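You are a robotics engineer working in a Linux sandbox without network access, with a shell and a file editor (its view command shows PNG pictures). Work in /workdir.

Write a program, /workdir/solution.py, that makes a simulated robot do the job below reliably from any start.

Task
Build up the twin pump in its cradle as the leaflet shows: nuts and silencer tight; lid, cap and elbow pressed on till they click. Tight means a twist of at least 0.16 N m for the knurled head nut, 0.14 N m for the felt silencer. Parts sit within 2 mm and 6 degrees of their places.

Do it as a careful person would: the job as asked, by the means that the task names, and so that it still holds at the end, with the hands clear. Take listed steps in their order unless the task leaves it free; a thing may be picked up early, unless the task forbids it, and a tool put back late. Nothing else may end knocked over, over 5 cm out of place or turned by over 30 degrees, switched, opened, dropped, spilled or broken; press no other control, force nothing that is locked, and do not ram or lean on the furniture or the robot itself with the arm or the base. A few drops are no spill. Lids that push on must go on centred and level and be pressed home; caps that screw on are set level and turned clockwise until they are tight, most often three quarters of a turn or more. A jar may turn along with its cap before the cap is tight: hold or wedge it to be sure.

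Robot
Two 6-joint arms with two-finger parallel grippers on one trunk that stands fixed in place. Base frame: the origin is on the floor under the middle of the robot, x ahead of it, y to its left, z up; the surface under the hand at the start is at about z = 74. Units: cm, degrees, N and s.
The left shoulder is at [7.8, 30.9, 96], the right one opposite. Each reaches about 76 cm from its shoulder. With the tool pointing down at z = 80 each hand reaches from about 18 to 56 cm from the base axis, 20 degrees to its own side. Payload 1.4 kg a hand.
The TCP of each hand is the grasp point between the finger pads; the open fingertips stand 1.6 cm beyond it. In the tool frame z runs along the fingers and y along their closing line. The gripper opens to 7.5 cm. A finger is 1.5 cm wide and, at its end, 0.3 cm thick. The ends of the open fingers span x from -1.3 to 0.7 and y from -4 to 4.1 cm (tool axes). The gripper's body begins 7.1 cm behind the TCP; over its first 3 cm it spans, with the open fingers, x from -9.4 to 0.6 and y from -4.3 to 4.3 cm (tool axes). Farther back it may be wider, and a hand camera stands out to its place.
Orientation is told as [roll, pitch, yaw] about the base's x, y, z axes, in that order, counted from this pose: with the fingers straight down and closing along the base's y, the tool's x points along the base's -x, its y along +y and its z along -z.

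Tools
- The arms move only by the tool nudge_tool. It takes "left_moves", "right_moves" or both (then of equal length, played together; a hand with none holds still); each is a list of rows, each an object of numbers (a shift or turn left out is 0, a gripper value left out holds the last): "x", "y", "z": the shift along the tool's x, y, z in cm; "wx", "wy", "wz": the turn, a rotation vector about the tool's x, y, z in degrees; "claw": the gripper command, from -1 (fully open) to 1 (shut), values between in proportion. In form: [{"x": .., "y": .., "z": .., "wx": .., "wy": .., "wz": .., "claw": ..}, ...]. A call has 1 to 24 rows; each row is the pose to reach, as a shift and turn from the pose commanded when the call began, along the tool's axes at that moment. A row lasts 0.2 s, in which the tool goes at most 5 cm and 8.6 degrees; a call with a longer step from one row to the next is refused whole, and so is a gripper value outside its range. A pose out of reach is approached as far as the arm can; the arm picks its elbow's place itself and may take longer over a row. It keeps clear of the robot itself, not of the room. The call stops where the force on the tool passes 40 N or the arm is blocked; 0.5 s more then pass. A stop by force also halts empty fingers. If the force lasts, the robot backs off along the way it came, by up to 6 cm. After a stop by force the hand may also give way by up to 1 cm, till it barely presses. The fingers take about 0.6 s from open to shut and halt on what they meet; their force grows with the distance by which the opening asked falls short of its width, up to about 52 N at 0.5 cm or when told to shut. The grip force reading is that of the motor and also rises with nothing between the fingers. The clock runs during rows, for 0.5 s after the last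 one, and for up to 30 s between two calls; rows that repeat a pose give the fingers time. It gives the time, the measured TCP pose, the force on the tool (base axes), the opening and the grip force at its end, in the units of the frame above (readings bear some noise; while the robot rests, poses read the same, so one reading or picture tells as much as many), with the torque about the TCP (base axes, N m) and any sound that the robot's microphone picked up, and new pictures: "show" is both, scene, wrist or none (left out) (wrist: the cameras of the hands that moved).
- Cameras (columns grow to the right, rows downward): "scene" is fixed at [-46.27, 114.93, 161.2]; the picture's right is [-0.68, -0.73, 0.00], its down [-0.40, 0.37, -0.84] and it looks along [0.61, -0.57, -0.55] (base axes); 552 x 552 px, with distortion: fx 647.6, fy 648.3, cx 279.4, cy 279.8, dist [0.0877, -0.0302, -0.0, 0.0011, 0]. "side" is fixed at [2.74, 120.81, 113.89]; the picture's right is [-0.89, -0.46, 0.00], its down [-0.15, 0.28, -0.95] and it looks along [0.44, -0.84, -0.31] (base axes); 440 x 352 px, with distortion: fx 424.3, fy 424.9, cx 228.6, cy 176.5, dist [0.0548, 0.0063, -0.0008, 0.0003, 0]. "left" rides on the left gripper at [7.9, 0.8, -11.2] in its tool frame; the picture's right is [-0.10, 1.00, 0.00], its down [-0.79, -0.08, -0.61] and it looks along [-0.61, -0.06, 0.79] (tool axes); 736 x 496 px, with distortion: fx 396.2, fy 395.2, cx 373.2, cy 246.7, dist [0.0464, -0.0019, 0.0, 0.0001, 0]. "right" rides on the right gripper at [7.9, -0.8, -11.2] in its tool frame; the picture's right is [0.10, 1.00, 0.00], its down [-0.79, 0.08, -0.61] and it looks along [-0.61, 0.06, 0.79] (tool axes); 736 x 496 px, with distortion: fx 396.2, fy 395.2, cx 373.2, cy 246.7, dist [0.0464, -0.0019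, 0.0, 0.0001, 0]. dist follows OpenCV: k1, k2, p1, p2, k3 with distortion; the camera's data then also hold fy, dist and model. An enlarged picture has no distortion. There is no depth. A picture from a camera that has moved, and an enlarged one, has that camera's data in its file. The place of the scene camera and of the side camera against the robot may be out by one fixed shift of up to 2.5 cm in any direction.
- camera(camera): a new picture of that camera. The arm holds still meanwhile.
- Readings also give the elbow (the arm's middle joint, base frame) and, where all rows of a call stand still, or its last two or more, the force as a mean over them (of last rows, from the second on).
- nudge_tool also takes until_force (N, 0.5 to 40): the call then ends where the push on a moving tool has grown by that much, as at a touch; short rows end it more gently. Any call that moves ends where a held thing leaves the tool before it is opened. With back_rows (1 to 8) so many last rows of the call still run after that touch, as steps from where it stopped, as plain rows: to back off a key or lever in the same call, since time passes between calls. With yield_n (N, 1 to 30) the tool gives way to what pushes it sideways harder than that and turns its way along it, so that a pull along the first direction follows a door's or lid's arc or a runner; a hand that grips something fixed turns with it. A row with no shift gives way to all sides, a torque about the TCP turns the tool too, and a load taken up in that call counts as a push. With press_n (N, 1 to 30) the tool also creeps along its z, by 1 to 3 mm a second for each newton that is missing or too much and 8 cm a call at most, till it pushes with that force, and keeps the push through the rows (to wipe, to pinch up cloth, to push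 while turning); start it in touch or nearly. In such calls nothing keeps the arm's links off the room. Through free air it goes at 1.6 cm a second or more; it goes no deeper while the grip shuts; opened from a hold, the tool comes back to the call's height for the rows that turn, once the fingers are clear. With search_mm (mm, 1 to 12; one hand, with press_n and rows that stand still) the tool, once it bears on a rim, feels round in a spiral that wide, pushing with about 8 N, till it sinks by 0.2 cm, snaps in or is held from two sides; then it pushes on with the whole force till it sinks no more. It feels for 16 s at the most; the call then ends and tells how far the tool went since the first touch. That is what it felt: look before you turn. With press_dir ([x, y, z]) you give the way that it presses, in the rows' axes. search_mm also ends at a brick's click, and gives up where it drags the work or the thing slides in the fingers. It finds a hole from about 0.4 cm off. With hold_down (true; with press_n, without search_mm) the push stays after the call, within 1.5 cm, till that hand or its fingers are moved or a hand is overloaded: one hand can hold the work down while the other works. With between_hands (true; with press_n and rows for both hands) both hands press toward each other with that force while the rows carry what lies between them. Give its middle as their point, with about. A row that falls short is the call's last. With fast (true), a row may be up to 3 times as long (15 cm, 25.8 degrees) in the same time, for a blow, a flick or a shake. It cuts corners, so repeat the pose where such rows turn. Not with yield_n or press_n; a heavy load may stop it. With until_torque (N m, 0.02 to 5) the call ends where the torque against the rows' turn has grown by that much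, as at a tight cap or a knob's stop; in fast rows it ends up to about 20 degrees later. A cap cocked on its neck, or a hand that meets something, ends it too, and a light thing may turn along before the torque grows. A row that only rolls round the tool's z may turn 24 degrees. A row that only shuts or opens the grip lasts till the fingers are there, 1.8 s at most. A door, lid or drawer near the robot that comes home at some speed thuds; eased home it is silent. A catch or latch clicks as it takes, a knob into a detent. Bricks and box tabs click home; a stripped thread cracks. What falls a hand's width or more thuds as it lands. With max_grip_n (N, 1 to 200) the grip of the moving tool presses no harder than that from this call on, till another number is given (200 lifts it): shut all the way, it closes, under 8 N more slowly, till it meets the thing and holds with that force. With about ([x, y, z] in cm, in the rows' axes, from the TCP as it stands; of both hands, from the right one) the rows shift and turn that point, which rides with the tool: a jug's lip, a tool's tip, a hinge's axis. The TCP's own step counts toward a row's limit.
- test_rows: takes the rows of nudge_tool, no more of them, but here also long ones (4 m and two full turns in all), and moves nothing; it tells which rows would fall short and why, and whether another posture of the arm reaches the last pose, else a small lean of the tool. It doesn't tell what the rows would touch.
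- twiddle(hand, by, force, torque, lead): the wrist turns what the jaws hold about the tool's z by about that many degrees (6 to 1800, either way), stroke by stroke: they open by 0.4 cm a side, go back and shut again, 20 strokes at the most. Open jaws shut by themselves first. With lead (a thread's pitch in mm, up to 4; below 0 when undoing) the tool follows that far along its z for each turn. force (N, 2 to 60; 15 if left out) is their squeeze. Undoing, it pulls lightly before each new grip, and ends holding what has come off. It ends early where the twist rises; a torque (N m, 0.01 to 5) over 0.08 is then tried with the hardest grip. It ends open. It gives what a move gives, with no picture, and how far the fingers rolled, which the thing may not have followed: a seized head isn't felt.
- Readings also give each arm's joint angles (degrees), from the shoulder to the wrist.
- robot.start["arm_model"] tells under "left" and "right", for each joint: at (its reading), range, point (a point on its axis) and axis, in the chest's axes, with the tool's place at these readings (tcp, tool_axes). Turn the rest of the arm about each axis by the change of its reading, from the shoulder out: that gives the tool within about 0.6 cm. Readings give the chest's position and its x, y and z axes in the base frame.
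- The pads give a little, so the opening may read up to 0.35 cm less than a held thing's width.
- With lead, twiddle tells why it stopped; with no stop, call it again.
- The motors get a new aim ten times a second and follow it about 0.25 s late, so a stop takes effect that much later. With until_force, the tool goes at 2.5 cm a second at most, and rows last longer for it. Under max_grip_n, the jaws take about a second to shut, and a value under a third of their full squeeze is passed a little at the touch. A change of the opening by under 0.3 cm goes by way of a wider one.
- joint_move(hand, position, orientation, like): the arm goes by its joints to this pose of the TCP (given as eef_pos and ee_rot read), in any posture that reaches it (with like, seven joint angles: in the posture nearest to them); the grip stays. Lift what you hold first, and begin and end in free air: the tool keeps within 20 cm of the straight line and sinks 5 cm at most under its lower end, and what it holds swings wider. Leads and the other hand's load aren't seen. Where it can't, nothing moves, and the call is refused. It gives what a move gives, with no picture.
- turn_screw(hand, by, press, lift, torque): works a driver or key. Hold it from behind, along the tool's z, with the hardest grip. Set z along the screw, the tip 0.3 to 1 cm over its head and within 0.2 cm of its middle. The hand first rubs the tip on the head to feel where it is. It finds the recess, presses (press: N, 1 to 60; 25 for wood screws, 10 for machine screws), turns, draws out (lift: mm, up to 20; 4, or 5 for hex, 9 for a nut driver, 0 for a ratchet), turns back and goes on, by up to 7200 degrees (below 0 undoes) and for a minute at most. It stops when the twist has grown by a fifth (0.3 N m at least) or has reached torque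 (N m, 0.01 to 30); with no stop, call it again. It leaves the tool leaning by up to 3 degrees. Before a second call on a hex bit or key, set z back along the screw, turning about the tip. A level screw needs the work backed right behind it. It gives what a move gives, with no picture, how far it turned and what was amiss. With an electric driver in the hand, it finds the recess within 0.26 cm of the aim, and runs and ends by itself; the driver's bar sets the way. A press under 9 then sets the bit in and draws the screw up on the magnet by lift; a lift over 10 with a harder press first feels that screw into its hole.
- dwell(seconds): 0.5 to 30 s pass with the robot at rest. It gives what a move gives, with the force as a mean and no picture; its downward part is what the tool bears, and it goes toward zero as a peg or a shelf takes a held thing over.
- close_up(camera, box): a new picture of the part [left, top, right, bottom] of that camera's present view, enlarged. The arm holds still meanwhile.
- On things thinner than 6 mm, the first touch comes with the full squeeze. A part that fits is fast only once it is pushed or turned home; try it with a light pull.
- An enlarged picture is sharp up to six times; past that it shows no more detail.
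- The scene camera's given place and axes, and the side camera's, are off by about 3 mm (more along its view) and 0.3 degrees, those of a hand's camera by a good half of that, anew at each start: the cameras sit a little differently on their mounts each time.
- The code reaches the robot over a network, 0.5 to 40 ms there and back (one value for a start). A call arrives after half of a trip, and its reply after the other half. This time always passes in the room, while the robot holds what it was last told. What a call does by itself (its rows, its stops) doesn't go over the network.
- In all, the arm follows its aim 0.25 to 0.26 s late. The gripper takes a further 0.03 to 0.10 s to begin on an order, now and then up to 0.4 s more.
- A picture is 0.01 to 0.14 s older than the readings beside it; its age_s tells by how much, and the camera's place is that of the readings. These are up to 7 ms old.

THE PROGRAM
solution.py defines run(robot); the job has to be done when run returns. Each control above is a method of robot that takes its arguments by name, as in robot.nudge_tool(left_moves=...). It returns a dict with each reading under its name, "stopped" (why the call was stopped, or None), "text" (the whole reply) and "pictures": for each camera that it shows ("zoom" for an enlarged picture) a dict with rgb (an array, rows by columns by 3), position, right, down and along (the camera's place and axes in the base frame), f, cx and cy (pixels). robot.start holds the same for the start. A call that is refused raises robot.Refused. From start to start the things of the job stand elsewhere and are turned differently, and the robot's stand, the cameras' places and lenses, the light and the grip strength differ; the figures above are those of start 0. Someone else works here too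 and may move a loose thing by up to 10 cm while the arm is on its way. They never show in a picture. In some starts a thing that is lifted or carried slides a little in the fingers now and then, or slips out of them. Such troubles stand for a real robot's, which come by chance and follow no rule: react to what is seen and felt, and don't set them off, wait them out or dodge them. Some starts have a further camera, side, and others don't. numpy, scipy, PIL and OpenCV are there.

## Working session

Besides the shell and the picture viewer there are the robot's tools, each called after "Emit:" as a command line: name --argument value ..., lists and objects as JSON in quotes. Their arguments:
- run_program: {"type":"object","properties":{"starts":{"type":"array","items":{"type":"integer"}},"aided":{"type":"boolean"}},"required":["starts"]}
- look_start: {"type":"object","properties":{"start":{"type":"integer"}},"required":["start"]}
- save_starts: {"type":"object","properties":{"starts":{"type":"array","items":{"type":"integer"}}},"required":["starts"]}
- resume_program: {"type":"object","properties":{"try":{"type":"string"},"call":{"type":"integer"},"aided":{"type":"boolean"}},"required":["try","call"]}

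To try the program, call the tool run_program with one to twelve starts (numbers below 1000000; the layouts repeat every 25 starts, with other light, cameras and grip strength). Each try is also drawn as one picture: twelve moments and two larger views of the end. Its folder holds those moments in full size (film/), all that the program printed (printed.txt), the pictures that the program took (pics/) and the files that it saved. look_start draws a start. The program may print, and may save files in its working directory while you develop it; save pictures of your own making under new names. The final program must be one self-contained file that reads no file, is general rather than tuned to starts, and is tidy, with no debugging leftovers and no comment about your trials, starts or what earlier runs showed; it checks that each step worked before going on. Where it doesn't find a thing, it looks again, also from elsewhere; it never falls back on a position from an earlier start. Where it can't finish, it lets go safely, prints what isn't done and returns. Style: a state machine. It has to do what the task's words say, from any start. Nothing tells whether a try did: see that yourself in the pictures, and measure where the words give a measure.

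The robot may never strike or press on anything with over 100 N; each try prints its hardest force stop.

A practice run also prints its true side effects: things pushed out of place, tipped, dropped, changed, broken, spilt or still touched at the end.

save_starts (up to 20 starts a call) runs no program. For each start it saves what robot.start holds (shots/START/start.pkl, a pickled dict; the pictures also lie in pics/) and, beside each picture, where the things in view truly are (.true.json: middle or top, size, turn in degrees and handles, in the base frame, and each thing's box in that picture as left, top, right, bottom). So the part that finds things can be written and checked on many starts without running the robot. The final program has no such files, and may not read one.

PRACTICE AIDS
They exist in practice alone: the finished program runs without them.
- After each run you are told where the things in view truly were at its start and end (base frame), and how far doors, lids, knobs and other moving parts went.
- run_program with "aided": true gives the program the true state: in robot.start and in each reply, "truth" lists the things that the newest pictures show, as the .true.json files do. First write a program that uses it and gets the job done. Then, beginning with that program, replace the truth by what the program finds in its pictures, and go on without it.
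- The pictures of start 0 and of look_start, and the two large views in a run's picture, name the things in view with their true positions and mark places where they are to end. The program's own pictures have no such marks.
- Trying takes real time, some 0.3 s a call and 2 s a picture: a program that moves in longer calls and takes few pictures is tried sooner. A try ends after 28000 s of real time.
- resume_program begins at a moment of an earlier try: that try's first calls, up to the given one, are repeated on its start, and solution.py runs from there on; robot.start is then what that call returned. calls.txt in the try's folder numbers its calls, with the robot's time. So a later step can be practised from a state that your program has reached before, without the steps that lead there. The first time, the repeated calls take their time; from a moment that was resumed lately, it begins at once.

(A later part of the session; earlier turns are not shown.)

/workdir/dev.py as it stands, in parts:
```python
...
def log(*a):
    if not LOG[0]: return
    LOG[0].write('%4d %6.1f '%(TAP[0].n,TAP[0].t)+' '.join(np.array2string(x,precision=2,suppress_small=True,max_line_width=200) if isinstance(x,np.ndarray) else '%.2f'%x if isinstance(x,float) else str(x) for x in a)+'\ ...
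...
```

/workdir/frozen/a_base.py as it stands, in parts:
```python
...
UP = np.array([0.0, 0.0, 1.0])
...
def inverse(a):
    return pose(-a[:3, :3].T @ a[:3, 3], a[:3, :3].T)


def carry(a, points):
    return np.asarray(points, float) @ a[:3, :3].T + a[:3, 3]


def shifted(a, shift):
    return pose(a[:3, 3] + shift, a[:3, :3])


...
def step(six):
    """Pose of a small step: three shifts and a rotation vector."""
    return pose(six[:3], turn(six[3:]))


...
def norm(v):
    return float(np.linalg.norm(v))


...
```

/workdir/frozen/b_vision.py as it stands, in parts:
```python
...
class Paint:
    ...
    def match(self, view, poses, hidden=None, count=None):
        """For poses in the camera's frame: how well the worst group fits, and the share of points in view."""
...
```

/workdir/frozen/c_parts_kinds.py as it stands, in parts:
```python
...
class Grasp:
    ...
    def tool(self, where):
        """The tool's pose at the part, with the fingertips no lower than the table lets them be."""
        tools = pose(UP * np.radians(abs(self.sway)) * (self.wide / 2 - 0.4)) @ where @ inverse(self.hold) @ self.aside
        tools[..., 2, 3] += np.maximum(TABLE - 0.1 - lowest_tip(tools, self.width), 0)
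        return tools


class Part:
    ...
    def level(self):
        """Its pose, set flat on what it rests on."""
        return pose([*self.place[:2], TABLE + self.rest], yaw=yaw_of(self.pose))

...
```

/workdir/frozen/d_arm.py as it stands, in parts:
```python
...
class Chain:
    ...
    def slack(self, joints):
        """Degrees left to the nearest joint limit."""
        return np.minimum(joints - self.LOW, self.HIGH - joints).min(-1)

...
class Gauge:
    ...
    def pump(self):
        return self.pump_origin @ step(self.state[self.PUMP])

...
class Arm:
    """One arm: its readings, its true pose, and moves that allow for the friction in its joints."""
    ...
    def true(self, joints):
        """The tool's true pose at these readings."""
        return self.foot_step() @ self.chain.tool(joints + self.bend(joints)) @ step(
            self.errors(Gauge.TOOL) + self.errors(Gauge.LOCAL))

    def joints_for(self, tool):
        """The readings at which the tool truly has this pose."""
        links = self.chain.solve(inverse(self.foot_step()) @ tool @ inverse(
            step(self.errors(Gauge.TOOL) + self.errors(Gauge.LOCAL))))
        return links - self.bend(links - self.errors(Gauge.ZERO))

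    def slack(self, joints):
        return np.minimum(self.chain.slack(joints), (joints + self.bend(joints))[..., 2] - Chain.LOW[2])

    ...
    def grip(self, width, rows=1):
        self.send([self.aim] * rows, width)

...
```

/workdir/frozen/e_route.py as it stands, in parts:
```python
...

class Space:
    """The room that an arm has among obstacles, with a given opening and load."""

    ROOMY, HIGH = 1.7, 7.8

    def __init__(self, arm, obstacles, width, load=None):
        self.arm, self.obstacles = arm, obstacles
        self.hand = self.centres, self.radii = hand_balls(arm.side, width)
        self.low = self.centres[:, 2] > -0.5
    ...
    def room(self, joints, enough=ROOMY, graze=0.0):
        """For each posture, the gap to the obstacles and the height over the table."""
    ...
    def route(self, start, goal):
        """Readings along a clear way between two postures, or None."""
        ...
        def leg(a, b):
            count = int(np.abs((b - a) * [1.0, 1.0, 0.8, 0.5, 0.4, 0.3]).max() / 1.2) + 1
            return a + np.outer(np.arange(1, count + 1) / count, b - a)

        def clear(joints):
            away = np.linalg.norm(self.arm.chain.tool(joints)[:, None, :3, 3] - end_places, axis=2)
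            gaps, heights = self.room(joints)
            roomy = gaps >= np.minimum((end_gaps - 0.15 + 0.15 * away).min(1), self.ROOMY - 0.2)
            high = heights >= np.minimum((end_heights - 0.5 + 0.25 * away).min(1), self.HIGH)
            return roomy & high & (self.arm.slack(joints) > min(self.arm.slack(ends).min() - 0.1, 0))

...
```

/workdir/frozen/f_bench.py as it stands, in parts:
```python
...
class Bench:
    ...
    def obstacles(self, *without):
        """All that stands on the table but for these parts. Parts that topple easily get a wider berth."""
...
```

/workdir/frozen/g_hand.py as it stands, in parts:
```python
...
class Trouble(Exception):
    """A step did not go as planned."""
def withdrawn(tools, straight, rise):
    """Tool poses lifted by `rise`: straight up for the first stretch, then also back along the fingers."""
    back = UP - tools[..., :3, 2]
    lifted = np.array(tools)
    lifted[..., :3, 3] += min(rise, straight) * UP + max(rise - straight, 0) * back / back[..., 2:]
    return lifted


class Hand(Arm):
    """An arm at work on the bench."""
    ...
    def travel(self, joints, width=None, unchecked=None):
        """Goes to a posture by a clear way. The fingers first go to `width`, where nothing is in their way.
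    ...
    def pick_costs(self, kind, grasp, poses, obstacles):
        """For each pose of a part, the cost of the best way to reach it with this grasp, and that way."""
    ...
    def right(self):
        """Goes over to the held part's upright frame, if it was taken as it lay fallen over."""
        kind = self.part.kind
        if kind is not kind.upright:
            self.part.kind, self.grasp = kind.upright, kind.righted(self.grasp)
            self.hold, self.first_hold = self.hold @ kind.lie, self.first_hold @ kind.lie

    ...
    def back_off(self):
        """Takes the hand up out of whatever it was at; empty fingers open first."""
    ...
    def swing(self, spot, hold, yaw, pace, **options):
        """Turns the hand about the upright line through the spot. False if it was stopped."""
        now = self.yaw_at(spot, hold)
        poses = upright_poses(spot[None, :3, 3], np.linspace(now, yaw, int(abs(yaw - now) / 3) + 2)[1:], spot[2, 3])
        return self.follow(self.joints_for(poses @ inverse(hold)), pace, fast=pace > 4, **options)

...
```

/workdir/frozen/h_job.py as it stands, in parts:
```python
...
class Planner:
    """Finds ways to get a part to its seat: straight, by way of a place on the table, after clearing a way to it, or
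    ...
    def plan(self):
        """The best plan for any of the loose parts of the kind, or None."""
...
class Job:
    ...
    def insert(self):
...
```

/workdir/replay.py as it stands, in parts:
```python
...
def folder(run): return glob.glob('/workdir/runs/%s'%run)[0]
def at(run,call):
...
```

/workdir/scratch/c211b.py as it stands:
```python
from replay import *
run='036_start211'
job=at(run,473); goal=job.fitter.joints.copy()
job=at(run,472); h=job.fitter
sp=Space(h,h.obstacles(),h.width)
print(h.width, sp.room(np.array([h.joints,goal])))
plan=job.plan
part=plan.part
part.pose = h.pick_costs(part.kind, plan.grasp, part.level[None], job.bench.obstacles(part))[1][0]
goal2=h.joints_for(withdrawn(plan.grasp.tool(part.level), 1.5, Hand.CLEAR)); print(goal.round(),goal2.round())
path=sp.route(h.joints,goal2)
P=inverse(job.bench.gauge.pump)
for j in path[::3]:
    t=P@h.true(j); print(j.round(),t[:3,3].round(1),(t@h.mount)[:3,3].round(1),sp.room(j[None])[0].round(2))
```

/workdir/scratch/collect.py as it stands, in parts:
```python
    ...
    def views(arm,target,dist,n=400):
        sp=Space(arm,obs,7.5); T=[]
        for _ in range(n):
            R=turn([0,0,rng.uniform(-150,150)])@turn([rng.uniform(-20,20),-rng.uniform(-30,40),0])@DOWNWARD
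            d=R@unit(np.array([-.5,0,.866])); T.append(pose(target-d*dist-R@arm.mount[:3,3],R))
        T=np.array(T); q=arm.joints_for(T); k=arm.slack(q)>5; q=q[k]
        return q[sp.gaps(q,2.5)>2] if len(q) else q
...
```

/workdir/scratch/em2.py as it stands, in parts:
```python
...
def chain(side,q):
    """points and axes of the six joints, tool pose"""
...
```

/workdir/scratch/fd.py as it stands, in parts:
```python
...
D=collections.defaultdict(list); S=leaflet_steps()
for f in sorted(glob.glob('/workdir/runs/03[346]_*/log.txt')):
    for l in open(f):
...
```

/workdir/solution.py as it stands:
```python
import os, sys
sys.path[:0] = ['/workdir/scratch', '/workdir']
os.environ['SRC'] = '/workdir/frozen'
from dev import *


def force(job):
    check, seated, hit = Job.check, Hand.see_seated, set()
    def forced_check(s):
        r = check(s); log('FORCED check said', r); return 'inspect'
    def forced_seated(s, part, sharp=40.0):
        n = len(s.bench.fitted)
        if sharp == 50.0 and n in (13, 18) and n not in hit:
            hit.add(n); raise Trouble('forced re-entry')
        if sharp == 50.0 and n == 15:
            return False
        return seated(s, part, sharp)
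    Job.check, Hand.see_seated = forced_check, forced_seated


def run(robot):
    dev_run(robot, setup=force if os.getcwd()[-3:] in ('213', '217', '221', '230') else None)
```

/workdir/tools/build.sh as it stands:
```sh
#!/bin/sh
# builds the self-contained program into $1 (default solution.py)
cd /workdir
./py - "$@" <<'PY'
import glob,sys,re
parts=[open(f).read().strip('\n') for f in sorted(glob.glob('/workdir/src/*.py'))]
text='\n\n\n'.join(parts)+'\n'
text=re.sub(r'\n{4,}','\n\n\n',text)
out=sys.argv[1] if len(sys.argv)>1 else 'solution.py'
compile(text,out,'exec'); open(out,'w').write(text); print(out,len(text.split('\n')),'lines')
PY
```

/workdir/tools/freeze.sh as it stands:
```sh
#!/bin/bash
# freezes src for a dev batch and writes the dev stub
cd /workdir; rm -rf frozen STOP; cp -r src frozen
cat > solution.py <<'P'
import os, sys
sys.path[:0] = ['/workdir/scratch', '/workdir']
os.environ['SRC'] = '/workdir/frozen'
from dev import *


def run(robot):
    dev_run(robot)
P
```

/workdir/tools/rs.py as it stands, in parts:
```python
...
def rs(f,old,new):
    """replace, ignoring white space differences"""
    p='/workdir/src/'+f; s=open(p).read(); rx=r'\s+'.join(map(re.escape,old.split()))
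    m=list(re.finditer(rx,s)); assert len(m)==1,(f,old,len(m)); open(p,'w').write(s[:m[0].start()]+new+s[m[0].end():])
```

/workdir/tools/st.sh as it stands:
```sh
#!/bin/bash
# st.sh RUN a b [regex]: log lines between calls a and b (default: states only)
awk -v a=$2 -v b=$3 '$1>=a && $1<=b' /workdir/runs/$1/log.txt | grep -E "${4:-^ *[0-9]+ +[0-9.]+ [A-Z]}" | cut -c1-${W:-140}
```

```bash
cd /workdir; W=260 tools/st.sh 036_start223 1283 1335 . | grep -v "fit \|grip " | cut -c1-230; awk '/^#1296/,/^#1298/' runs/036_start223/texts.txt | grep -v right_ | cut -c1-250
```

```text
1283 1607.2    settle True [ 0.06 -0.06  0.09  0.1  -0.52 -0.34]
1286 1619.8    swing [ 3.21 -6.23 17.85] yaw -132.9 lag [ 0.11  1.4   0.41  0.69  0.78 -2.77] W [ 5.25 -0.84 -1.63 -0.64] tq 0.39 F [-2.1  0.9  1.4] w 1.93  
1287 1620.7    swing [ 3.22 -6.23 17.86] yaw -134.4 lag [-0.01  1.49  0.23  0.9   0.81 -2.77] W [ 7.9  -1.28 -0.37 -0.71] tq 0.36 F [ 0.2 -1.2  4.7] w 1.93  
1288 1621.7    swing [ 3.19 -6.25 17.8 ] yaw -135.9 lag [-0.06  1.44  0.17  0.92  0.78 -2.81] W [ 8.25 -1.23 -0.04 -0.72] tq 0.40 F [-12.    4.6   0.3] w 1.93  
1289 1622.6    swing [ 3.18 -6.3  17.83] yaw -136.9 lag [-0.08  1.5   0.14  1.06  0.95 -3.41] W [ 9.14 -1.19  0.26 -0.85] tq 0.41 F [-3.1  0.3  2.2] w 1.93  
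1290 1623.6    swing [ 3.14 -6.25 17.84] yaw -137.4 lag [-0.08  0.11 -0.18 -0.05  0.09 -0.1 ] W [ 2.61 -0.57  1.07 -0.07] tq 0.28 F [-1.2  0.1  1.5] w 1.93  
1291 1624.3    swing [ 3.18 -6.27 17.87] yaw -137.6 lag [-0.08  0.11 -0.18 -0.05  0.09 -0.1 ] W [ 2.61 -0.57  1.07 -0.07] tq 0.31 F [ 7.7 -1.7  7. ] w 1.93  
1292 1625.1    swing [ 3.13 -6.26 17.85] yaw -137.9 lag [-0.08  0.11 -0.18 -0.05  0.09 -0.1 ] W [ 2.6  -0.57  1.07 -0.07] tq 0.34 F [1.1 0.  2. ] w 1.93  
1293 1625.8    swing [ 3.12 -6.27 17.83] yaw -138.2 lag [-0.08  0.11 -0.18 -0.05  0.09 -0.1 ] W [ 2.6  -0.58  1.06 -0.06] tq 0.31 F [-2.2  0.9  0.5] w 1.93  
1294 1626.6    swing [ 3.17 -6.3  17.86] yaw -138.2 lag [-0.08  0.11 -0.18 -0.05  0.09 -0.1 ] W [ 2.61 -0.59  1.07 -0.06] tq 0.26 F [ 5.7 -0.8  4.7] w 1.93  
1295 1627.5    swing [ 3.14 -6.31 17.81] yaw -138.6 lag [-0.08  0.11 -0.18 -0.05  0.09 -0.1 ] W [ 2.59 -0.58  1.06 -0.06] tq 0.21 F [-4.1  2.   0.8] w 1.93  
1296 1628.3    swing [ 3.13 -6.32 17.81] yaw -138.6 lag [-0.08  0.11 -0.18 -0.05  0.09 -0.1 ] W [ 2.59 -0.59  1.06 -0.06] tq 0.23 F [3.8 0.3 4.3] w 1.93  
1297 1629.0    swing [ 3.11 -6.31 17.79] yaw -139.0 lag [-0.08  0.11 -0.18 -0.05  0.09 -0.1 ] W [ 2.59 -0.59  1.06 -0.06] tq 0.22 F [1.8 0.9 3.4] w 1.93  
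1298 1629.8    swing [ 3.09 -6.34 17.76] yaw -139.0 lag [-0.08  0.11 -0.18 -0.05  0.09 -0.1 ] W [ 2.59 -0.59  1.05 -0.06] tq 0.26 F [-2.1  2.4  3.7] w 1.93  
1299 1630.5    swing [ 3.08 -6.35 17.74] yaw -139.1 lag [-0.08  0.11 -0.18 -0.05  0.09 -0.1 ] W [ 2.59 -0.59  1.05 -0.06] tq 0.17 F [0.3 3.5 4.9] w 1.93  
1300 1631.2    swing [ 3.08 -6.36 17.72] yaw -139.2 lag [-0.08  0.11 -0.18 -0.05  0.09 -0.1 ] W [ 2.58 -0.6   1.05 -0.06] tq 0.19 F [-8.   4.9  1.4] w 1.93  
1301 1632.2    bear [0. 0. 0.] [45.22 15.17 92.03] [-0.1  2.6  6.1] 2
1303 1637.3    swing [ 0.17 -6.72 17.69] yaw 89.8 lag [-1.36  0.74 -1.6  -2.88  1.11  2.22] W [19.94 -4.08  7.24  0.22] tq -0.12 F [-13.1   2.9   1.6] w 3.48  
1304 1637.3    seated True [ 3.43 -6.02 17.4 ] 0.61
1308 1640.5    settle False [ 1.02  0.61  0.04  1.2  -2.93  0.45]
1309 1641.5 TROUBLE screw
1309 1641.5 RECOVER nut  cpu 113
1310 1642.5    bear [0. 0. 0.] [45.66 16.03 91.83] [ 2.6 -1.1  8.2] 2
1313 1646.6    bear [0. 0. 0.] [ 21.49 -51.95 100.62] [-1.   2.5 -1. ] 0
1314 1647.7 INSPECT nut  cpu 113
1317 1654.9    regain False [-0.06 -0.76  0.48 -0.58  0.03  0.23]
1318 1654.9    seated True [ 3.39 -6.02 17.33] 0.14
1318 1654.9 SCREW nut  cpu 114
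1322 1662.0    swing [ 3.33 -5.68 17.99] yaw 94.2 lag [-0.17  0.67 -0.47  0.29 -0.5   0.55] W [ 9.02 -3.25  3.2   0.2 ] tq -0.07 F [-6.2  2.5 -2.6] w 3.57  
1323 1662.0    seated True [ 3.4  -6.   17.37] 0.46
1324 1663.0    settle True [ 0.   -0.07  0.09  0.2  -0.17 -0.05]
1326 1665.0    swing [ 3.33 -5.71 17.74] yaw 92.1 lag [-0.02  0.08 -0.1   0.05 -0.03 -0.05] W [ 1.5  -0.52  0.64  0.01] tq -0.09 F [-7.6  3.3 -4.3] w 1.95 stopped in row 3 (left hand): the torque grew by the amount  
1327 1666.0    swing [ 3.48 -5.6  17.74] yaw 90.0 lag [ 0.14 -0.12  1.08 -0.37  0.67 -2.21] W [-11.19   5.02  -6.61  -0.55] tq 0.26 F [ 8.2 -3.5  3.7] w 1.95  
1328 1666.9    swing [ 3.46 -5.7  17.73] yaw 88.7 lag [ 0.19 -0.19  1.17 -0.58  0.65 -3.23] W [-12.39   5.88  -7.25  -0.76] tq 0.40 F [ 7.5 -3.4  5.1] w 1.95  
1329 1667.8    swing [ 3.48 -5.67 17.72] yaw 87.5 lag [ 0.08 -0.22  1.21 -0.62  0.7  -3.19] W [-12.9    6.42  -7.54  -0.77] tq 0.44 F [ 5.7 -4.2  4. ] w 1.95  
1330 1668.8    swing [ 3.44 -5.82 17.7 ] yaw 86.2 lag [-0.08 -0.34  1.36 -0.75  0.66 -3.4 ] W [-14.91   7.94  -8.51  -0.85] tq 0.45 F [ 6.  -3.5  5.5] w 1.95  
1331 1669.7    swing [ 3.54 -5.6  17.71] yaw 85.2 lag [-0.01 -0.4   1.48 -0.8   0.72 -3.26] W [-16.57   8.18  -9.24  -0.83] tq 0.42 F [ 4.7 -2.2  3.5] w 1.95  
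1332 1670.7    swing [ 3.48 -5.73 17.73] yaw 84.0 lag [ 0.18 -0.43  1.57 -0.93  0.66 -3.33] W [-17.84   8.18  -9.89  -0.86] tq 0.42 F [ 4.5 -3.1  3.9] w 1.95  
1333 1671.6    swing [ 3.52 -5.74 17.7 ] yaw 82.8 lag [ 0.01 -0.59  1.76 -1.01  0.62 -3.37] W [-20.49   9.87 -11.07  -0.92] tq 0.42 F [ 3.9 -3.6  4. ] w 1.95  
1334 1672.6    bear [0. 0. 0.] [45.56 15.77 91.99] [-7.8  4.  -2.8] 2
#1296 nudge_tool {'left_moves': 2, 'fast': False}
time_s: 1628.3
left_eef_pos: [46.17, 14.46, 94.02]
left_ee_rot: [3.2, -12.0, -138.0]
left_wrist_force: [3.8, 0.3, 4.3]
left_ft_torque: [-0.25, 0.07, 0.23]
left_width: 1.93
left_finger_force: 49.7
left_joint angles: [21.6, 34.5, 0.0, 67.5, 80.5, 77.8, -116.3]
left_elbow: [21.86, 23.73, 117.61]
left hand out of reach, approached as far as the arm can: row 1 (row 1: joint 6 at its end (1 is at the shoulder); short by 0.9 cm and 3.0 degrees)
left joints allow a turn about the tool's z of: [0.0, -40.0]
chest position: [-0.01, -0.01, 96.01]
chest axes: [[1.0, 0.0, 0.0], [0.0, 1.0, 0.0], [0.0, 0.0, 1.0]]
#1297 nudge_tool {'left_moves': 2, 'fast': False}
time_s: 1629.0
left_eef_pos: [46.15, 14.47, 94.0]
left_ee_rot: [3.2, -11.9, -138.3]
left_wrist_force: [1.8, 0.9, 3.4]
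left_ft_torque: [-0.24, -0.02, 0.22]
left_width: 1.93
left_finger_force: 49.8
left_joint angles: [21.7, 34.5, 0.0, 67.5, 80.5, 77.9, -116.6]
left_elbow: [21.7, 23.78, 117.8]
left hand out of reach, approached as far as the arm can: row 1 (row 1: joint 6 at its end (1 is at the shoulder); short by 0.5 cm and 2.0 degrees)
left joints allow a turn about the tool's z of: [0.0, -40.0]
chest position: [-0.01, -0.01, 96.01]
chest axes: [[1.0, 0.0, 0.0], [0.0, 1.0, 0.0], [0.0, 0.0, 1.0]]
#1298 nudge_tool {'left_moves': 2, 'fast': False}
```

```bash
cd /workdir; awk '/^#[0-9]+/{c=$1} /passed its limit/{print c}' runs/036_start218/texts.txt; n=$(awk '/^#[0-9]+/{c=substr($1,2)} /passed its limit/{print c; exit}' runs/036_start218/texts.txt); W=170 tools/st.sh 036_start218 $((n-12)) $((n+6)) . 
```

```text
#840
#841
#1557
#1826
 828  944.9    fit black head 0.39 163 [ 0.12  0.23 -0.02  0.19 -0.03 -0.2 ]
 828  944.9    see False [65.17 70.18 73.96] -53.32 tips [64.25 69.29 76.6 ]
 830  946.6    fit black head 0.35 169 [-0.05  0.16  0.08 -0.31  0.2  -1.45]
 830  946.6    see False [64.67 69.83 73.96] -53.32 tips [63.62 68.85 76.69]
 831  947.7    bear [0. 0. 0.] [63.97 69.02 77.52] [-12.5  -9.    2.4] 2
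 832  949.6 CHOOSE black head  cpu 101
 832  949.6 APPROACH black head left black head at [64.7 69.8] tilt 50 cost 14.9 -> drag [-4.3 -2.5] dip 0.3 cpu 112
 834  961.7    fit pump 0.00 0 [0. 0. 0. 0. 0. 0.]
 834  961.7    scan 9 sure 8 [('elbow', [37.0, 40.0])]
 835  961.7    fit black head 0.94 171 [ 0.3   0.78  0.07 -0.13  0.06 -0.22]
 835  961.7 DRAG black head  cpu 112
 837  964.1    fit black head 0.08 212 [ 0.04  0.46  0.12  0.1  -0.08  0.51]
 837  964.1    see False [65.45 70.05 74.02] -53.53 tips [64.78 70.04 79.95]
 843  969.9    settle False [-0.37 -0.4  -1.38 -0.93  1.83 -0.32]
 844  970.6    sink 0.40 3.83 [64.23 69.36 74.8 ] [-5.9 -2.   0.3] 2
 845  971.4    sink 0.15 -2.08 [65.11 70.19 76.88] [8.9 5.2 0. ] 2
 846  972.3    bear [-0. -0. -3.] [65.11 70.07 76.77] [-5.2 -3.4  2.9] 2
```

```bash
cd /workdir; grep -n "LOW, HIGH\|LOW =\|HIGH =" src/d_arm.py; for f in runs/03[3-6]_*/texts.txt; do awk -v f=$(basename $(dirname $f)) '/^#[0-9]+/{c=$1} /_joint angles/{j[substr($1,1,4)]=$NF} /out of reach/{print f, c, j["left"], j["righ"], substr($0,60,110)}' $f; done | awk '{k=$1; if(n[k]++<3) print}' | cut -c1-170 | head -30
```

```text
8:    LOW = np.array([-148.0, -88.0, BEND + 11, -88.0, 2.0, -118.0])
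9:    HIGH = np.array([173.0, 118.0, 175.0, 88.0, 178.0, 118.0])
034_start186 #1314 -115.8] -1.4] ow 2 (row 2: joint 6 at its end (1 is at the shoulder); short by 0.7 cm and 2.0 degrees)
034_start186 #1315 -115.9] -1.4] ow 1 (row 1: joint 6 at its end (1 is at the shoulder); short by 0.4 cm and 2.0 degrees)
034_start186 #1316 -116.0] -1.4] ow 1 (row 1: joint 6 at its end (1 is at the shoulder); short by 0.4 cm and 2.0 degrees)
036_start215 #930 -115.7] -9.8] ow 2 (row 2: joint 6 at its end (1 is at the shoulder); short by 0.7 cm and 2.0 degrees)
036_start215 #931 -115.9] -9.8] ow 2 (row 2: joint 6 at its end (1 is at the shoulder); short by 0.9 cm and 4.0 degrees)
036_start215 #932 -116.0] -9.8] ow 1 (row 1: joint 6 at its end (1 is at the shoulder); short by 0.4 cm and 2.0 degrees)
036_start223 #1290 -115.5] -6.1] ow 2 (row 2: joint 6 at its end (1 is at the shoulder); short by 0.5 cm and 1.0 degrees)
036_start223 #1291 -115.6] -6.1] ow 1 (row 1: joint 6 at its end (1 is at the shoulder); short by 0.5 cm and 2.0 degrees)
036_start223 #1292 -116.0] -6.1] ow 1 (row 1: joint 6 at its end (1 is at the shoulder); short by 0.5 cm and 2.0 degrees)
```

```bash
cd /workdir; cat > scratch/ed_g.py <<'E'
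import sys; sys.path.insert(0,'/workdir/tools')
from rs import rs
rs('d_arm.py','2.0, -118.0])','2.0, -117.0])')
rs('d_arm.py','178.0, 118.0])','178.0, 117.0])')
rs('g_hand.py','''            self.swing(spot, hold, yaw - stride, 3.0, push=self.SCREW_PUSH)
''','''            if not self.swing(spot, hold, yaw - stride, 3.0, push=self.SCREW_PUSH):
                raise Trouble("the hand can't turn on")
''')
rs('g_hand.py','''            widths = np.linspace(self.width, width, 4)
            if min(Space(self, obstacles, each).gaps(self.joints[None])[0] for each in widths) < 0.5:
                self.back_off()
            self.grip(width)
''','''            roomy = self.room_for(width, obstacles)
            if np.abs(roomy - self.joints).max() > 1:
                self.travel(roomy, None, unchecked)
            self.grip(width)
''')
rs('g_hand.py','''    def slide(self, goal, pace=1.5, **options):
''','''    def room_for(self, width, obstacles):
        """The nearest posture in which the fingers are free to go to this width."""
        shifts = sorted(map(np.array, itertools.product((0, -5, 5), (0, -5, 5), (0, 3, 6, 10, 15))), key=norm)
        postures = self.joints_for(np.array([shifted(self.tool, shift) for shift in shifts]))
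        gaps = np.min([Space(self, obstacles, each).gaps(postures) for each in np.linspace(self.width, width, 4)], 0)
        gaps[1:] -= np.where(self.slack(postures[1:]) > 2, 0.7, np.inf)
        return postures[np.argmax(np.minimum(gaps, 0.5))]

    def slide(self, goal, pace=1.5, **options):
''')
rs('e_route.py','''        """Readings along a clear way between two postures, or None."""
        ends = np.array([start, goal])
        end_gaps, end_heights = self.room(ends)
        end_places = self.arm.chain.tool(ends)[:, :3, 3]
''','''        """Readings along a clear way between two postures, or None.

        The way may be as narrow as an end is only near that end; a turn of the hand counts as a shift on a lever.
        """
        ends = np.array([start, goal])
        end_gaps, end_heights = self.room(ends)
        from_ends = inverse(self.arm.chain.tool(ends))
''')
rs('e_route.py','''        def clear(joints):
            away = np.linalg.norm(self.arm.chain.tool(joints)[:, None, :3, 3] - end_places, axis=2)
            gaps, heights = self.room(joints)
            roomy = gaps >= np.minimum((end_gaps - 0.15 + 0.15 * away).min(1), self.ROOMY - 0.2)
''','''        def clear(joints, lever):
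            moves = from_ends @ self.arm.chain.tool(joints)[:, None]
            away = np.linalg.norm(moves[..., :3, 3], axis=2)
            swept = np.maximum(away, lever * np.linalg.norm(moves[..., :3, :3] - np.eye(3), axis=2).max(2))
            gaps, heights = self.room(joints)
            roomy = gaps >= np.minimum((end_gaps - 0.15 + 0.15 * swept).min(1), self.ROOMY - 0.2)
''')
rs('e_route.py','if clear(leg(start, goal)).all():','if clear(leg(start, goal), 9.0).all():')
rs('e_route.py','for count, wander in ((60, 1.0), (150, 1.6)):','for count, wander, lever in ((60, 1.0, 9.0), (150, 1.6, 4.0)):')
rs('e_route.py','nodes[clear(nodes)]]','nodes[clear(nodes, lever)]]')
rs('e_route.py','not clear(leg(nodes[a], nodes[b])).all():','not clear(leg(nodes[a], nodes[b]), lever).all():')
rs('h_job.py','''        """Looks at the seat aslant from other sides, since one view may mislead."""''','''        """Looks at the seat aslant from other sides and then from above, since one view may mislead."""''')
rs('h_job.py','''        for joints in postures[np.argsort(-(steepness * (1.15 - steepness)).sum(1))[:3]]:
            part.pose = seat
            hand.travel(joints, Arm.OPEN, part)
''','''        aslant = postures[np.argsort(-(steepness * (1.15 - steepness)).sum(1))[:3]]
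        for joints in (*aslant, hand.joints_for(shifted(hand.grasp.tool(pump @ seat), self.step.clear * UP))):
            part.pose = seat
            hand.travel(joints, hand.grasp.widest, part)
''')
rs('h_job.py','hand.grip(min(self.plan.grasp.width + 3, Arm.OPEN))','hand.grip(hand.grasp.widest)')
E
./py scratch/ed_g.py; grep -n "def inverse" -A8 src/a_base.py; grep -n "^class Grasp" -A40 src/c_parts.py; grep -n "lead=" src/c_parts_kinds.py | cut -c1-160;  grep -n "Kind(" src/c_parts_kinds.py | cut -c1-160
```

```text
49:def inverse(a):
50-    return pose(-a[:3, :3].T @ a[:3, 3], a[:3, :3].T)
51-
52-
53-def carry(a, points):
54-    return np.asarray(points, float) @ a[:3, :3].T + a[:3, 3]
55-
56-
57-def shifted(a, shift):
204:CAPACITOR = Kind("capacitor", capacitor_shape(),
209:LID = Kind("lid", lid_shape(),
213:CAP = Kind("cap", cap_shape(),
217:SLEEVE = Kind("sleeve", sleeve_shape(),
221:PLATE = Kind("valve plate", plate_shape(),
225:REED = Kind("reed valve", reed_shape(),
229:GASKET = Kind("gasket", gasket_shape(),
233:BLACK_HEAD = Kind("black head", head_shape(),
236:SILVER_HEAD = Kind("silver head", head_shape(),
239:NUT = Kind("nut", nut_shape(),
242:ELBOW = Kind("elbow", elbow_shape(),
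248:SILENCER = Kind("silencer", silencer_shape(),
252:PIPE = Kind("pipe", pipe_shape(),
```

```bash
cd /workdir; cat > scratch/ed_g2.py <<'E'
import sys; sys.path.insert(0,'/workdir/tools')
from rs import rs
rs('e_route.py','from_ends = inverse(self.arm.chain.tool(ends))','from_ends = np.linalg.inv(self.arm.chain.tool(ends))')
rs('h_job.py','hand.grip(hand.grasp.widest)','hand.grip(min(self.plan.grasp.width + 3, Arm.OPEN))')
rs('h_job.py','''        aslant = postures[np.argsort(-(steepness * (1.15 - steepness)).sum(1))[:3]]
        for joints in (*aslant, hand.joints_for(shifted(hand.grasp.tool(pump @ seat), self.step.clear * UP))):
            part.pose = seat
            hand.travel(joints, hand.grasp.widest, part)
''','''        views = [(joints, Arm.OPEN) for joints in postures[np.argsort(-(steepness * (1.15 - steepness)).sum(1))[:3]]]
        views.append((hand.joints_for(shifted(hand.grasp.tool(pump @ seat), self.step.clear * UP)), hand.grasp.wide))
        for joints, width in views:
            part.pose = seat
            hand.travel(joints, width, part)
''')
E
./py scratch/ed_g2.py; ./py scratch/c211b.py | tail -22
cat > scratch/rt.py <<'E'
"""routes: compare old and new planning for recorded travels"""
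from replay import *
import time
old=open('/workdir/scratch/src_F/e_route.py').read().replace('class Space:','class OldSpace:')
exec(old,Space.route.__globals__); OldSpace=Space.route.__globals__['OldSpace']
bad=tot=0; t_old=t_new=0; moved=0
for run in sys.argv[1:]:
    L=[l.split() for l in open(folder(run)+'/log.txt') if re.match(r' *\d+ +[\d.]+ (APPROACH|BRING)',l)]
    for l in L:
        try: job=at(run,int(l[0]))
        except Exception as e: print(e); continue
        plan=job.plan
        if job.state=='choose':
            job.plan=plan=Planner(job.bench,job.fitter,job.step,job.failed).plan()
            if plan is None: continue
        h,part=plan.hand,plan.part
        if l[2]=='APPROACH':
            if plan.then!='drag': part.pose=h.pick_costs(part.kind,plan.grasp,part.level[None],job.bench.obstacles(part))[1][0]
            goal,w,load=h.joints_for(withdrawn(plan.grasp.tool(part.level),1.5,Hand.CLEAR)),plan.grasp.wide,None
            start=h.room_for(w,h.obstacles()); d=norm((h.true(start)-h.tool)[:3,3])
            if d>1: moved+=1; print(run,l[0],'room',(h.true(start)-h.tool)[:3,3].round())
        else:
            if h.part is None: continue
            h.right(); start=h.joints
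            goal,w,load=h.joints_for(shifted(job.bench.gauge.pump@plan.target,job.step.clear*UP)@inverse(h.hold)),h.width,carry(h.hold,h.part.kind.bulk)
        t=time.time(); a=OldSpace(h,h.obstacles(),w,load).route(start,goal); t_old+=time.time()-t
        t=time.time(); sp=Space(h,h.obstacles(),w,load); b=sp.route(start,goal); t_new+=time.time()-t
        tot+=1
        if a is None or b is None or len(a)!=len(b): print(run,l[:4],a is not None and len(a),b is not None and len(b),sp.room(np.array([start,goal]))[0].round(2))
print(tot,moved,t_old,t_new)
E
(timeout 200 ./py scratch/rt.py 036_start214 036_start215 > /tmp/a.txt 2>&1 &  timeout 200 ./py scratch/rt.py 036_start218 036_start216 036_start217 > /tmp/b.txt 2>&1; wait); cat /tmp/a.txt /tmp/b.txt | cut -c1-150
```

```text
Traceback (most recent call last):
  File "/workdir/scratch/rt.py", line 2, in <module>
    from replay import *
  File "/workdir/replay.py", line 2, in <module>
    from dev import *
  File "/workdir/dev.py", line 2, in <module>
    from load import *
  File "/workdir/load.py", line 4, in <module>
    exec(compile(open(_f).read(),_f,'exec'),globals())
         ~~~~~~~^^^^^^^^^^^^^^^^^^^^^^^^^^^
  File "/workdir/src/e_route.py", line 52
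    ends = np.array([start, goal])
                                  ^
IndentationError: unindent does not match any outer indentation level
Traceback (most recent call last):
  File "/workdir/scratch/rt.py", line 2, in <module>
    from replay import *
  File "/workdir/replay.py", line 2, in <module>
    from dev import *
  File "/workdir/dev.py", line 2, in <module>
    from load import *
  File "/workdir/load.py", line 4, in <module>
    exec(compile(open(_f).read(),_f,'exec'),globals())
         ~~~~~~~^^^^^^^^^^^^^^^^^^^^^^^^^^^
  File "/workdir/src/e_route.py", line 52
    ends = np.array([start, goal])
                                  ^
IndentationError: unindent does not match any outer indentation level
Traceback (most recent call last):
  File "/workdir/scratch/c211b.py", line 1, in <module>
    from replay import *
  File "/workdir/replay.py", line 2, in <module>
    from dev import *
  File "/workdir/dev.py", line 2, in <module>
    from load import *
  File "/workdir/load.py", line 4, in <module>
    exec(compile(open(_f).read(),_f,'exec'),globals())
         ~~~~~~~^^^^^^^^^^^^^^^^^^^^^^^^^^^
  File "/workdir/src/e_route.py", line 52
    ends = np.array([start, goal])
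                                  ^
IndentationError: unindent does not match any outer indentation level
```

```bash
cd /workdir; diff -r scratch/src_F src | grep -v "^<\|^---"
```

```text
diff -r scratch/src_F/d_arm.py src/d_arm.py
8,9c8,9
>     LOW = np.array([-148.0, -88.0, BEND + 11, -88.0, 2.0, -117.0])
>     HIGH = np.array([173.0, 118.0, 175.0, 88.0, 178.0, 117.0])
diff -r scratch/src_F/e_route.py src/e_route.py
48c48,51
>                 """Readings along a clear way between two postures, or None.
> 
>         The way may be as narrow as an end is only near that end; a turn of the hand counts as a shift on a lever.
>         """
51c54,55
>         from_ends = np.linalg.inv(self.arm.chain.tool(ends))
> 
59,60c63,66
>                 def clear(joints, lever):
>             moves = from_ends @ self.arm.chain.tool(joints)[:, None]
>             away = np.linalg.norm(moves[..., :3, 3], axis=2)
>             swept = np.maximum(away, lever * np.linalg.norm(moves[..., :3, :3] - np.eye(3), axis=2).max(2))
62c68,69
>             roomy = gaps >= np.minimum((end_gaps - 0.15 + 0.15 * swept).min(1), self.ROOMY - 0.2)
> 
66c73
>         if clear(leg(start, goal), 9.0).all():
69c76
>         for count, wander, lever in ((60, 1.0, 9.0), (150, 1.6, 4.0)):
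78c85
>             nodes = np.r_[ends, nodes[clear(nodes, lever)]]
91c98
>                     if (a, b) not in checked and not clear(leg(nodes[a], nodes[b]), lever).all():
diff -r scratch/src_F/g_hand.py src/g_hand.py
56,58c56,58
>                         roomy = self.room_for(width, obstacles)
>             if np.abs(roomy - self.joints).max() > 1:
>                 self.travel(roomy, None, unchecked)
59a60
> 
68a70,77
>         def room_for(self, width, obstacles):
>         """The nearest posture in which the fingers are free to go to this width."""
>         shifts = sorted(map(np.array, itertools.product((0, -5, 5), (0, -5, 5), (0, 3, 6, 10, 15))), key=norm)
>         postures = self.joints_for(np.array([shifted(self.tool, shift) for shift in shifts]))
>         gaps = np.min([Space(self, obstacles, each).gaps(postures) for each in np.linspace(self.width, width, 4)], 0)
>         gaps[1:] -= np.where(self.slack(postures[1:]) > 2, 0.7, np.inf)
>         return postures[np.argmax(np.minimum(gaps, 0.5))]
> 
69a79
> 
551c561,563
>                         if not self.swing(spot, hold, yaw - stride, 3.0, push=self.SCREW_PUSH):
>                 raise Trouble("the hand can't turn on")
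> 
diff -r scratch/src_F/h_job.py src/h_job.py
514c514
>                 """Looks at the seat aslant from other sides and then from above, since one view may mislead."""
519c519,521
>                         views = [(joints, Arm.OPEN) for joints in postures[np.argsort(-(steepness * (1.15 - steepness)).sum(1))[:3]]]
>         views.append((hand.joints_for(shifted(hand.grasp.tool(pump @ seat), self.step.clear * UP)), hand.grasp.wide))
>         for joints, width in views:
521c523,525
>             hand.travel(joints, width, part)
> 
> 
```

```bash
cd /workdir; cp scratch/src_F/*.py src/; sed -i 's/^from rs import rs$/from rs import rs as _rs\ndef rs(f,a,b): _rs(f,a.strip(),b.strip())/' scratch/ed_g.py scratch/ed_g2.py; ./py scratch/ed_g.py; ./py scratch/ed_g2.py; tools/build.sh /tmp/sol.py; ./py scratch/lint.py /tmp/sol.py; ./py scratch/c211b.py | tail -22
(timeout 150 ./py scratch/rt.py 036_start214 036_start215 > /tmp/a.txt 2>&1 &  timeout 150 ./py scratch/rt.py 036_start218 036_start216 036_start217 > /tmp/b.txt 2>&1; wait); cat /tmp/a.txt /tmp/b.txt | cut -c1-150
```

```text
/tmp/sol.py 2911 lines
lines 2911 >120: 0 >130: 0 trail 0
7.09 (array([-1.39,  1.08]), array([7.63, 8.66]))
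[  7.  56.  52.  59.  74. -48.] [  6.  56.  53.  58.  74. -48.]
[ 6. 40. 85. 23. 98. 58.] [15.5 -2.9 10.5] [ 5.4 -9.4 16.7] [-1.37]
[ 6. 40. 81. 28. 95. 46.] [15.2 -3.3 11.8] [ 4. -8. 18.] [0.25]
[ 6. 40. 77. 33. 91. 34.] [14.8 -3.6 13.2] [ 3.1 -6.2 19.4] [0.5]
[ 6. 40. 73. 38. 88. 23.] [14.5 -3.8 14.8] [ 2.5 -4.1 21. ] [1.7]
[ 6. 40. 68. 42. 85. 11.] [14.3 -3.9 16.4] [ 2.4 -2.  22.6] [1.7]
[ 6. 40. 64. 47. 81. -1.] [14.1 -4.  18. ] [ 2.8  0.1 24.2] [1.7]
[  6.  43.  61.  50.  79. -12.] [14.1 -3.8 17.3] [ 3.7  2.  23.7] [1.7]
[  6.  46.  59.  52.  78. -22.] [14.2 -3.6 15.3] [ 5.   3.6 22.2] [1.7]
[  6.  50.  57.  54.  76. -31.] [14.3 -3.3 13.3] [ 6.5  5.  20.6] [1.7]
[  6.  53.  54.  56.  75. -41.] [14.4 -3.2 11.3] [ 8.2  6.1 18.9] [1.7]
036_start214 ['529', '580.5', 'APPROACH', 'gasket'] False False [ 1.7  -9.81]
036_start214 ['993', '1223.9', 'APPROACH', 'nut'] False False [ 1.7  -7.75]
036_start214 ['1140', '1455.1', 'APPROACH', 'nut'] False False [ 1.7  -7.78]
036_start214 ['1447', '1879.8', 'APPROACH', 'pipe'] False False [1.7 1.7]
036_start214 ['1451', '1890.0', 'APPROACH', 'pipe'] False False [1.7 1.7]
036_start215 ['573', '653.4', 'APPROACH', 'gasket'] False False [  1.7  -10.24]
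036_start215 ['761', '856.8', 'APPROACH', 'silver'] False False [  1.7 -11. ]
102 0 14.618986368179321 14.287688732147217
036_start218 ['445', '545.8', 'APPROACH', 'valve'] False False [ 1.7  -9.22]
036_start218 ['721', '818.9', 'APPROACH', 'gasket'] False False [ 1.7  -9.78]
036_start218 ['1075', '1227.1', 'APPROACH', 'silver'] False False [  1.7  -10.53]
036_start218 ['1538', '1916.7', 'APPROACH', 'nut'] False False [ 1.7  -8.82]
036_start218 ['1562', '1948.0', 'APPROACH', 'nut'] False False [ 1.7  -7.78]
036_start218 ['1597', '1989.0', 'APPROACH', 'nut'] False False [ 1.7  -7.97]
036_start216 ['468', '521.2', 'APPROACH', 'valve'] False False [ 1.7  -9.29]
036_start216 ['498', '560.9', 'APPROACH', 'valve'] False False [  1.7  -11.08]
036_start216 ['615', '681.7', 'APPROACH', 'reed'] False False [  1.7  -10.25]
036_start216 ['716', '789.8', 'APPROACH', 'gasket'] False False [ 1.7  -9.97]
036_start216 ['942', '1035.8', 'APPROACH', 'silver'] False False [  1.7  -11.75]
036_start217 ['282', '382.6', 'APPROACH', 'sleeve'] False False [  1.7 -12.6]
183 0 9.07692551612854 9.249889135360718
```

```bash
cd /workdir; rm -rf runs/036_*/{pics,ov,ck,film} runs/035_*/pics; find . -type f | wc -l; cp solution.py /tmp/stub.py; tools/freeze.sh; cp /tmp/stub.py solution.py; sed -i "s/('213', '217', '221', '230')/('211', '217')/" solution.py; diff -r src frozen && echo same; tail -2 solution.py; ls STOP 2>/dev/null
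```

```text
797
same
def run(robot):
    dev_run(robot, setup=force if os.getcwd()[-3:] in ('211', '217') else None)
```

Emit:
run_program --starts '[211,217]' --aided true

```text
start 211: the program ran to its end; ended at 2529 s after 1985 calls; force stops 0; side effects: none; picture: runs/037_start211/film.png
truly, at the start (base frame, cm): twin cylinder sleeve middle [63.3, 41.7, 75.6], turned -175.0 degrees; pegged valve plate middle [69.5, 26.0, 74.8], turned 2.0 degrees; reed valve middle [33.0, 45.0, 74.4], turned 19.0 degrees; head gasket middle [40.9, 68.0, 75.8], turned -89.0 degrees; black intake head middle [42.6, 49.4, 75.1], turned -24.0 degrees; twin cylinder sleeve middle [56.2, -7.2, 75.6], turned -49.0 degrees; pegged valve plate middle [42.3, 4.8, 74.8], turned 129.0 degrees; reed valve middle [61.4, 28.0, 74.4], turned -42.0 degrees; head gasket middle [57.0, -16.0, 75.8], turned -90.0 degrees; silver outlet head middle [44.5, -7.7, 75.1], turned 152.0 degrees; copper link pipe middle [29.0, 26.0, 76.4], turned -90.0 degrees; twin pump capacitor middle [44.1, 76.9, 77.6], turned 69.0 degrees; knurled head nut middle [26.8, 55.6, 74.7], turned 131.0 degrees; knurled head nut middle [42.8, 58.4, 74.7], turned -152.0 degrees; knurled head nut middle [56.2, 10.3, 74.7], turned 149.0 degrees; knurled head nut middle [29.1, -2.1, 74.7], turned -115.0 degrees
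truly, at the end (base frame, cm): twin cylinder sleeve middle [42.9, 20.0, 86.6], turned -175.0 degrees; pegged valve plate middle [43.0, 20.0, 89.0], turned 90.0 degrees; reed valve middle [43.0, 32.0, 89.6], turned -90.0 degrees; head gasket middle [43.0, 32.0, 89.3], turned -90.0 degrees; black intake head middle [43.0, 32.1, 90.6], turned -90.0 degrees; twin cylinder sleeve middle [42.9, 32.0, 86.6], turned 41.0 degrees; pegged valve plate middle [43.0, 32.0, 89.0], turned 90.0 degrees; reed valve middle [43.0, 20.0, 89.6], turned 90.0 degrees; head gasket middle [42.9, 20.1, 89.3], turned -90.0 degrees; silver outlet head middle [43.0, 20.1, 90.6], turned -90.0 degrees; copper link pipe middle [43.0, 26.1, 92.9], turned 90.0 degrees; twin pump capacitor middle [48.9, 26.0, 85.7], turned 69.0 degrees; knurled head nut middle [39.6, 32.0, 92.4], turned 146.0 degrees; knurled head nut middle [46.3, 20.0, 92.4], turned 147.0 degrees; knurled head nut middle [39.5, 20.0, 92.4], turned -151.0 degrees; knurled head nut middle [46.4, 32.0, 92.4], turned -46.0 degrees
screw: forced re-entry
insert: the elbow doesn't go on
screw: forced re-entry
The pump is built up.
fitted 20 pump [42.54 26.17 74.3 ]

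start 217: the program ran to its end; ended at 2091 s after 1640 calls; force stops 2, the hardest at 40 N; side effects: none; picture: runs/037_start217/film.png
truly, at the start (base frame, cm): twin cylinder sleeve middle [25.5, -8.5, 75.6], turned -124.0 degrees; pegged valve plate middle [43.2, -8.8, 74.8], turned -43.0 degrees; reed valve middle [52.5, 2.6, 74.4], turned 48.0 degrees; head gasket middle [40.5, 13.0, 75.8], turned -90.0 degrees; black intake head middle [50.4, 24.3, 75.1], turned 64.0 degrees; twin cylinder sleeve middle [50.3, -45.7, 75.6], turned 86.0 degrees; pegged valve plate middle [59.4, -55.3, 74.8], turned -140.0 degrees; reed valve middle [43.1, -51.6, 74.4], turned 120.0 degrees; head gasket middle [57.0, -71.0, 75.8], turned -90.0 degrees; silver outlet head middle [24.2, -63.4, 75.1], turned 162.0 degrees; copper link pipe middle [29.0, -29.0, 76.4], turned -90.0 degrees; twin pump capacitor middle [58.3, -23.7, 77.6], turned 39.0 degrees; knurled head nut middle [61.3, 17.2, 74.7], turned -61.0 degrees; knurled head nut middle [32.8, -11.1, 74.7], turned 137.0 degrees; knurled head nut middle [48.1, -57.7, 74.7], turned 170.0 degrees; knurled head nut middle [53.8, -82.9, 74.7], turned 149.0 degrees
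truly, at the end (base frame, cm): twin cylinder sleeve middle [42.9, -23.0, 86.6], turned 174.0 degrees; pegged valve plate middle [43.0, -23.0, 89.0], turned -90.0 degrees; reed valve middle [42.9, -35.0, 89.6], turned -91.0 degrees; head gasket middle [43.0, -23.0, 89.3], turned -90.0 degrees; black intake head middle [43.0, -23.0, 90.6], turned -90.0 degrees; twin cylinder sleeve middle [42.9, -35.0, 86.6], turned 99.0 degrees; pegged valve plate middle [42.9, -35.0, 89.0], turned -91.0 degrees; reed valve middle [42.9, -23.0, 89.6], turned 90.0 degrees; head gasket middle [42.9, -35.0, 89.3], turned -91.0 degrees; silver outlet head middle [42.9, -35.0, 90.6], turned -91.0 degrees; copper link pipe middle [43.0, -29.0, 92.9], turned 90.0 degrees; twin pump capacitor middle [48.9, -29.1, 85.7], turned 22.0 degrees; knurled head nut middle [46.3, -35.0, 92.4], turned -132.0 degrees; knurled head nut middle [46.4, -23.0, 92.4], turned 115.0 degrees; knurled head nut middle [39.6, -23.0, 92.4], turned -12.0 degrees; knurled head nut middle [39.5, -35.0, 92.4], turned -107.0 degrees
take: the gasket is no longer there
screw: forced re-entry
stage: the nut can't be set down here
stage: the nut can't be set down here
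screw: forced re-entry
The pump is built up.
fitted 20 pump [ 42.14 -29.23  74.27]
```

```bash
cd /workdir; for r in 211 217; do grep -E "FITTED (pipe|silencer|elbow|reed|nut|gasket)|RETAKE" runs/037_start$r/log.txt | cut -c1-100; done; rm -rf scratch/src_G; cp -r src scratch/src_G; tools/build.sh; ./py scratch/lint.py solution.py; cp solution.py scratch/solution_G.py; head -30 solution.py; grep -n "open(\|truth\|workdir\|import " solution.py; cd /tmp && /workdir/py -c "
import importlib.util as u; s=u.spec_from_file_location('s','/workdir/solution.py'); m=u.module_from_spec(s); s.loader.exec_module(m); print(m.run)"
```

```text
 665  800.9 FITTED reed valve [-0.05  5.98 14.93  0.43  0.29  0.23]
 749  894.9 FITTED reed valve [-0.02 -5.99 14.96 -0.03  0.25 -0.55]
 792  946.3 FITTED gasket [-0.09  5.96 14.89 -0.05  0.15  0.29]
 870 1033.8 FITTED gasket [-0.11 -5.99 14.83 -0.47 -0.1   0.34]
1141 1388.8 FITTED nut [  3.42   5.99  17.33  -0.3   -0.52 104.99]
1300 1622.4 FITTED nut [-3.43  5.96 17.4  -0.6  -0.11 60.  ]
1446 1856.5 FITTED nut [ 3.41 -6.   17.34 -0.04 -0.25 90.  ]
1610 2093.3 FITTED nut [-3.44 -6.02 17.38 -0.61  0.56 60.  ]
1831 2329.4 FITTED elbow [-0.09 -7.2  16.76 -1.64  0.57  1.58]
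1938 2480.4 FITTED silencer [-0.1   7.27 16.8   0.15  1.26 75.01]
1984 2526.3 FITTED pipe [ 0.02  0.11 16.6   0.06 -0.63  0.07]
 477  529.5 FITTED reed valve [-0.02  6.03 14.87  0.49 -0.09  0.07]
 526  586.6 FITTED reed valve [  0.04  -6.03  15.    -0.16   0.14 179.53]
 606  678.6 FITTED gasket [-0.14  5.97 14.99 -0.35  0.37  0.05]
 691  764.2 FITTED gasket [ 0.06 -5.97 14.95  0.04 -0.25 -0.33]
 952 1102.1 FITTED nut [  3.4    6.03  17.3   -0.01  -0.79 120.  ]
1114 1337.9 FITTED nut [-3.44  5.9  17.36 -0.81 -0.27 75.01]
1274 1598.2 FITTED nut [ 3.42 -6.   17.42 -0.47 -0.03 90.01]
1441 1842.0 FITTED nut [-3.4  -5.98 17.42  0.51 -0.22 60.  ]
1481 1884.0 FITTED elbow [-0.   -7.18 16.74 -0.44  0.1  -0.1 ]
1584 2032.0 FITTED silencer [-0.08  7.11 16.81 -1.01  0.51 90.01]
1639 2086.3 FITTED pipe [-0.01 -0.05 16.73  0.6  -0.53 -0.17]
solution.py 2911 lines
lines 2911 >120: 0 >130: 0 trail 0
"""Builds up the twin pump in its cradle with a two-armed robot.

The state machine is the class Job at the end of the file. It finds the pump, learns the arms' errors from pictures
of it and surveys the table. Then, for each part in the leaflet's order, it goes through

    choose -> approach -> take -> bring -> insert -> release, or start_thread and screw -> check -> tick_off

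with detours for parts out of easy reach (stage, drag), fallen parts (stand_up) and mishaps (recover, set_down,
inspect, retake, give_up).

Lengths are in cm and angles in degrees. Poses are 4 x 4 matrices.
"""
import contextlib
import itertools

import cv2
import numpy as np
from scipy.sparse.csgraph import dijkstra
from scipy.spatial import ConvexHull
from scipy.spatial.transform import Rotation

cv2.setNumThreads(1)

TABLE = 74.0
BED = TABLE + 0.3
UP = np.array([0.0, 0.0, 1.0])
DOWNWARD = np.diag([-1.0, 1.0, -1.0])


# ---------------------------------------------------------------- geometry
13:import contextlib
14:import itertools
16:import cv2
17:import numpy as np
18:from scipy.sparse.csgraph import dijkstra
19:from scipy.spatial import ConvexHull
20:from scipy.spatial.transform import Rotation
<function run at 0x7f80acc35260>
```

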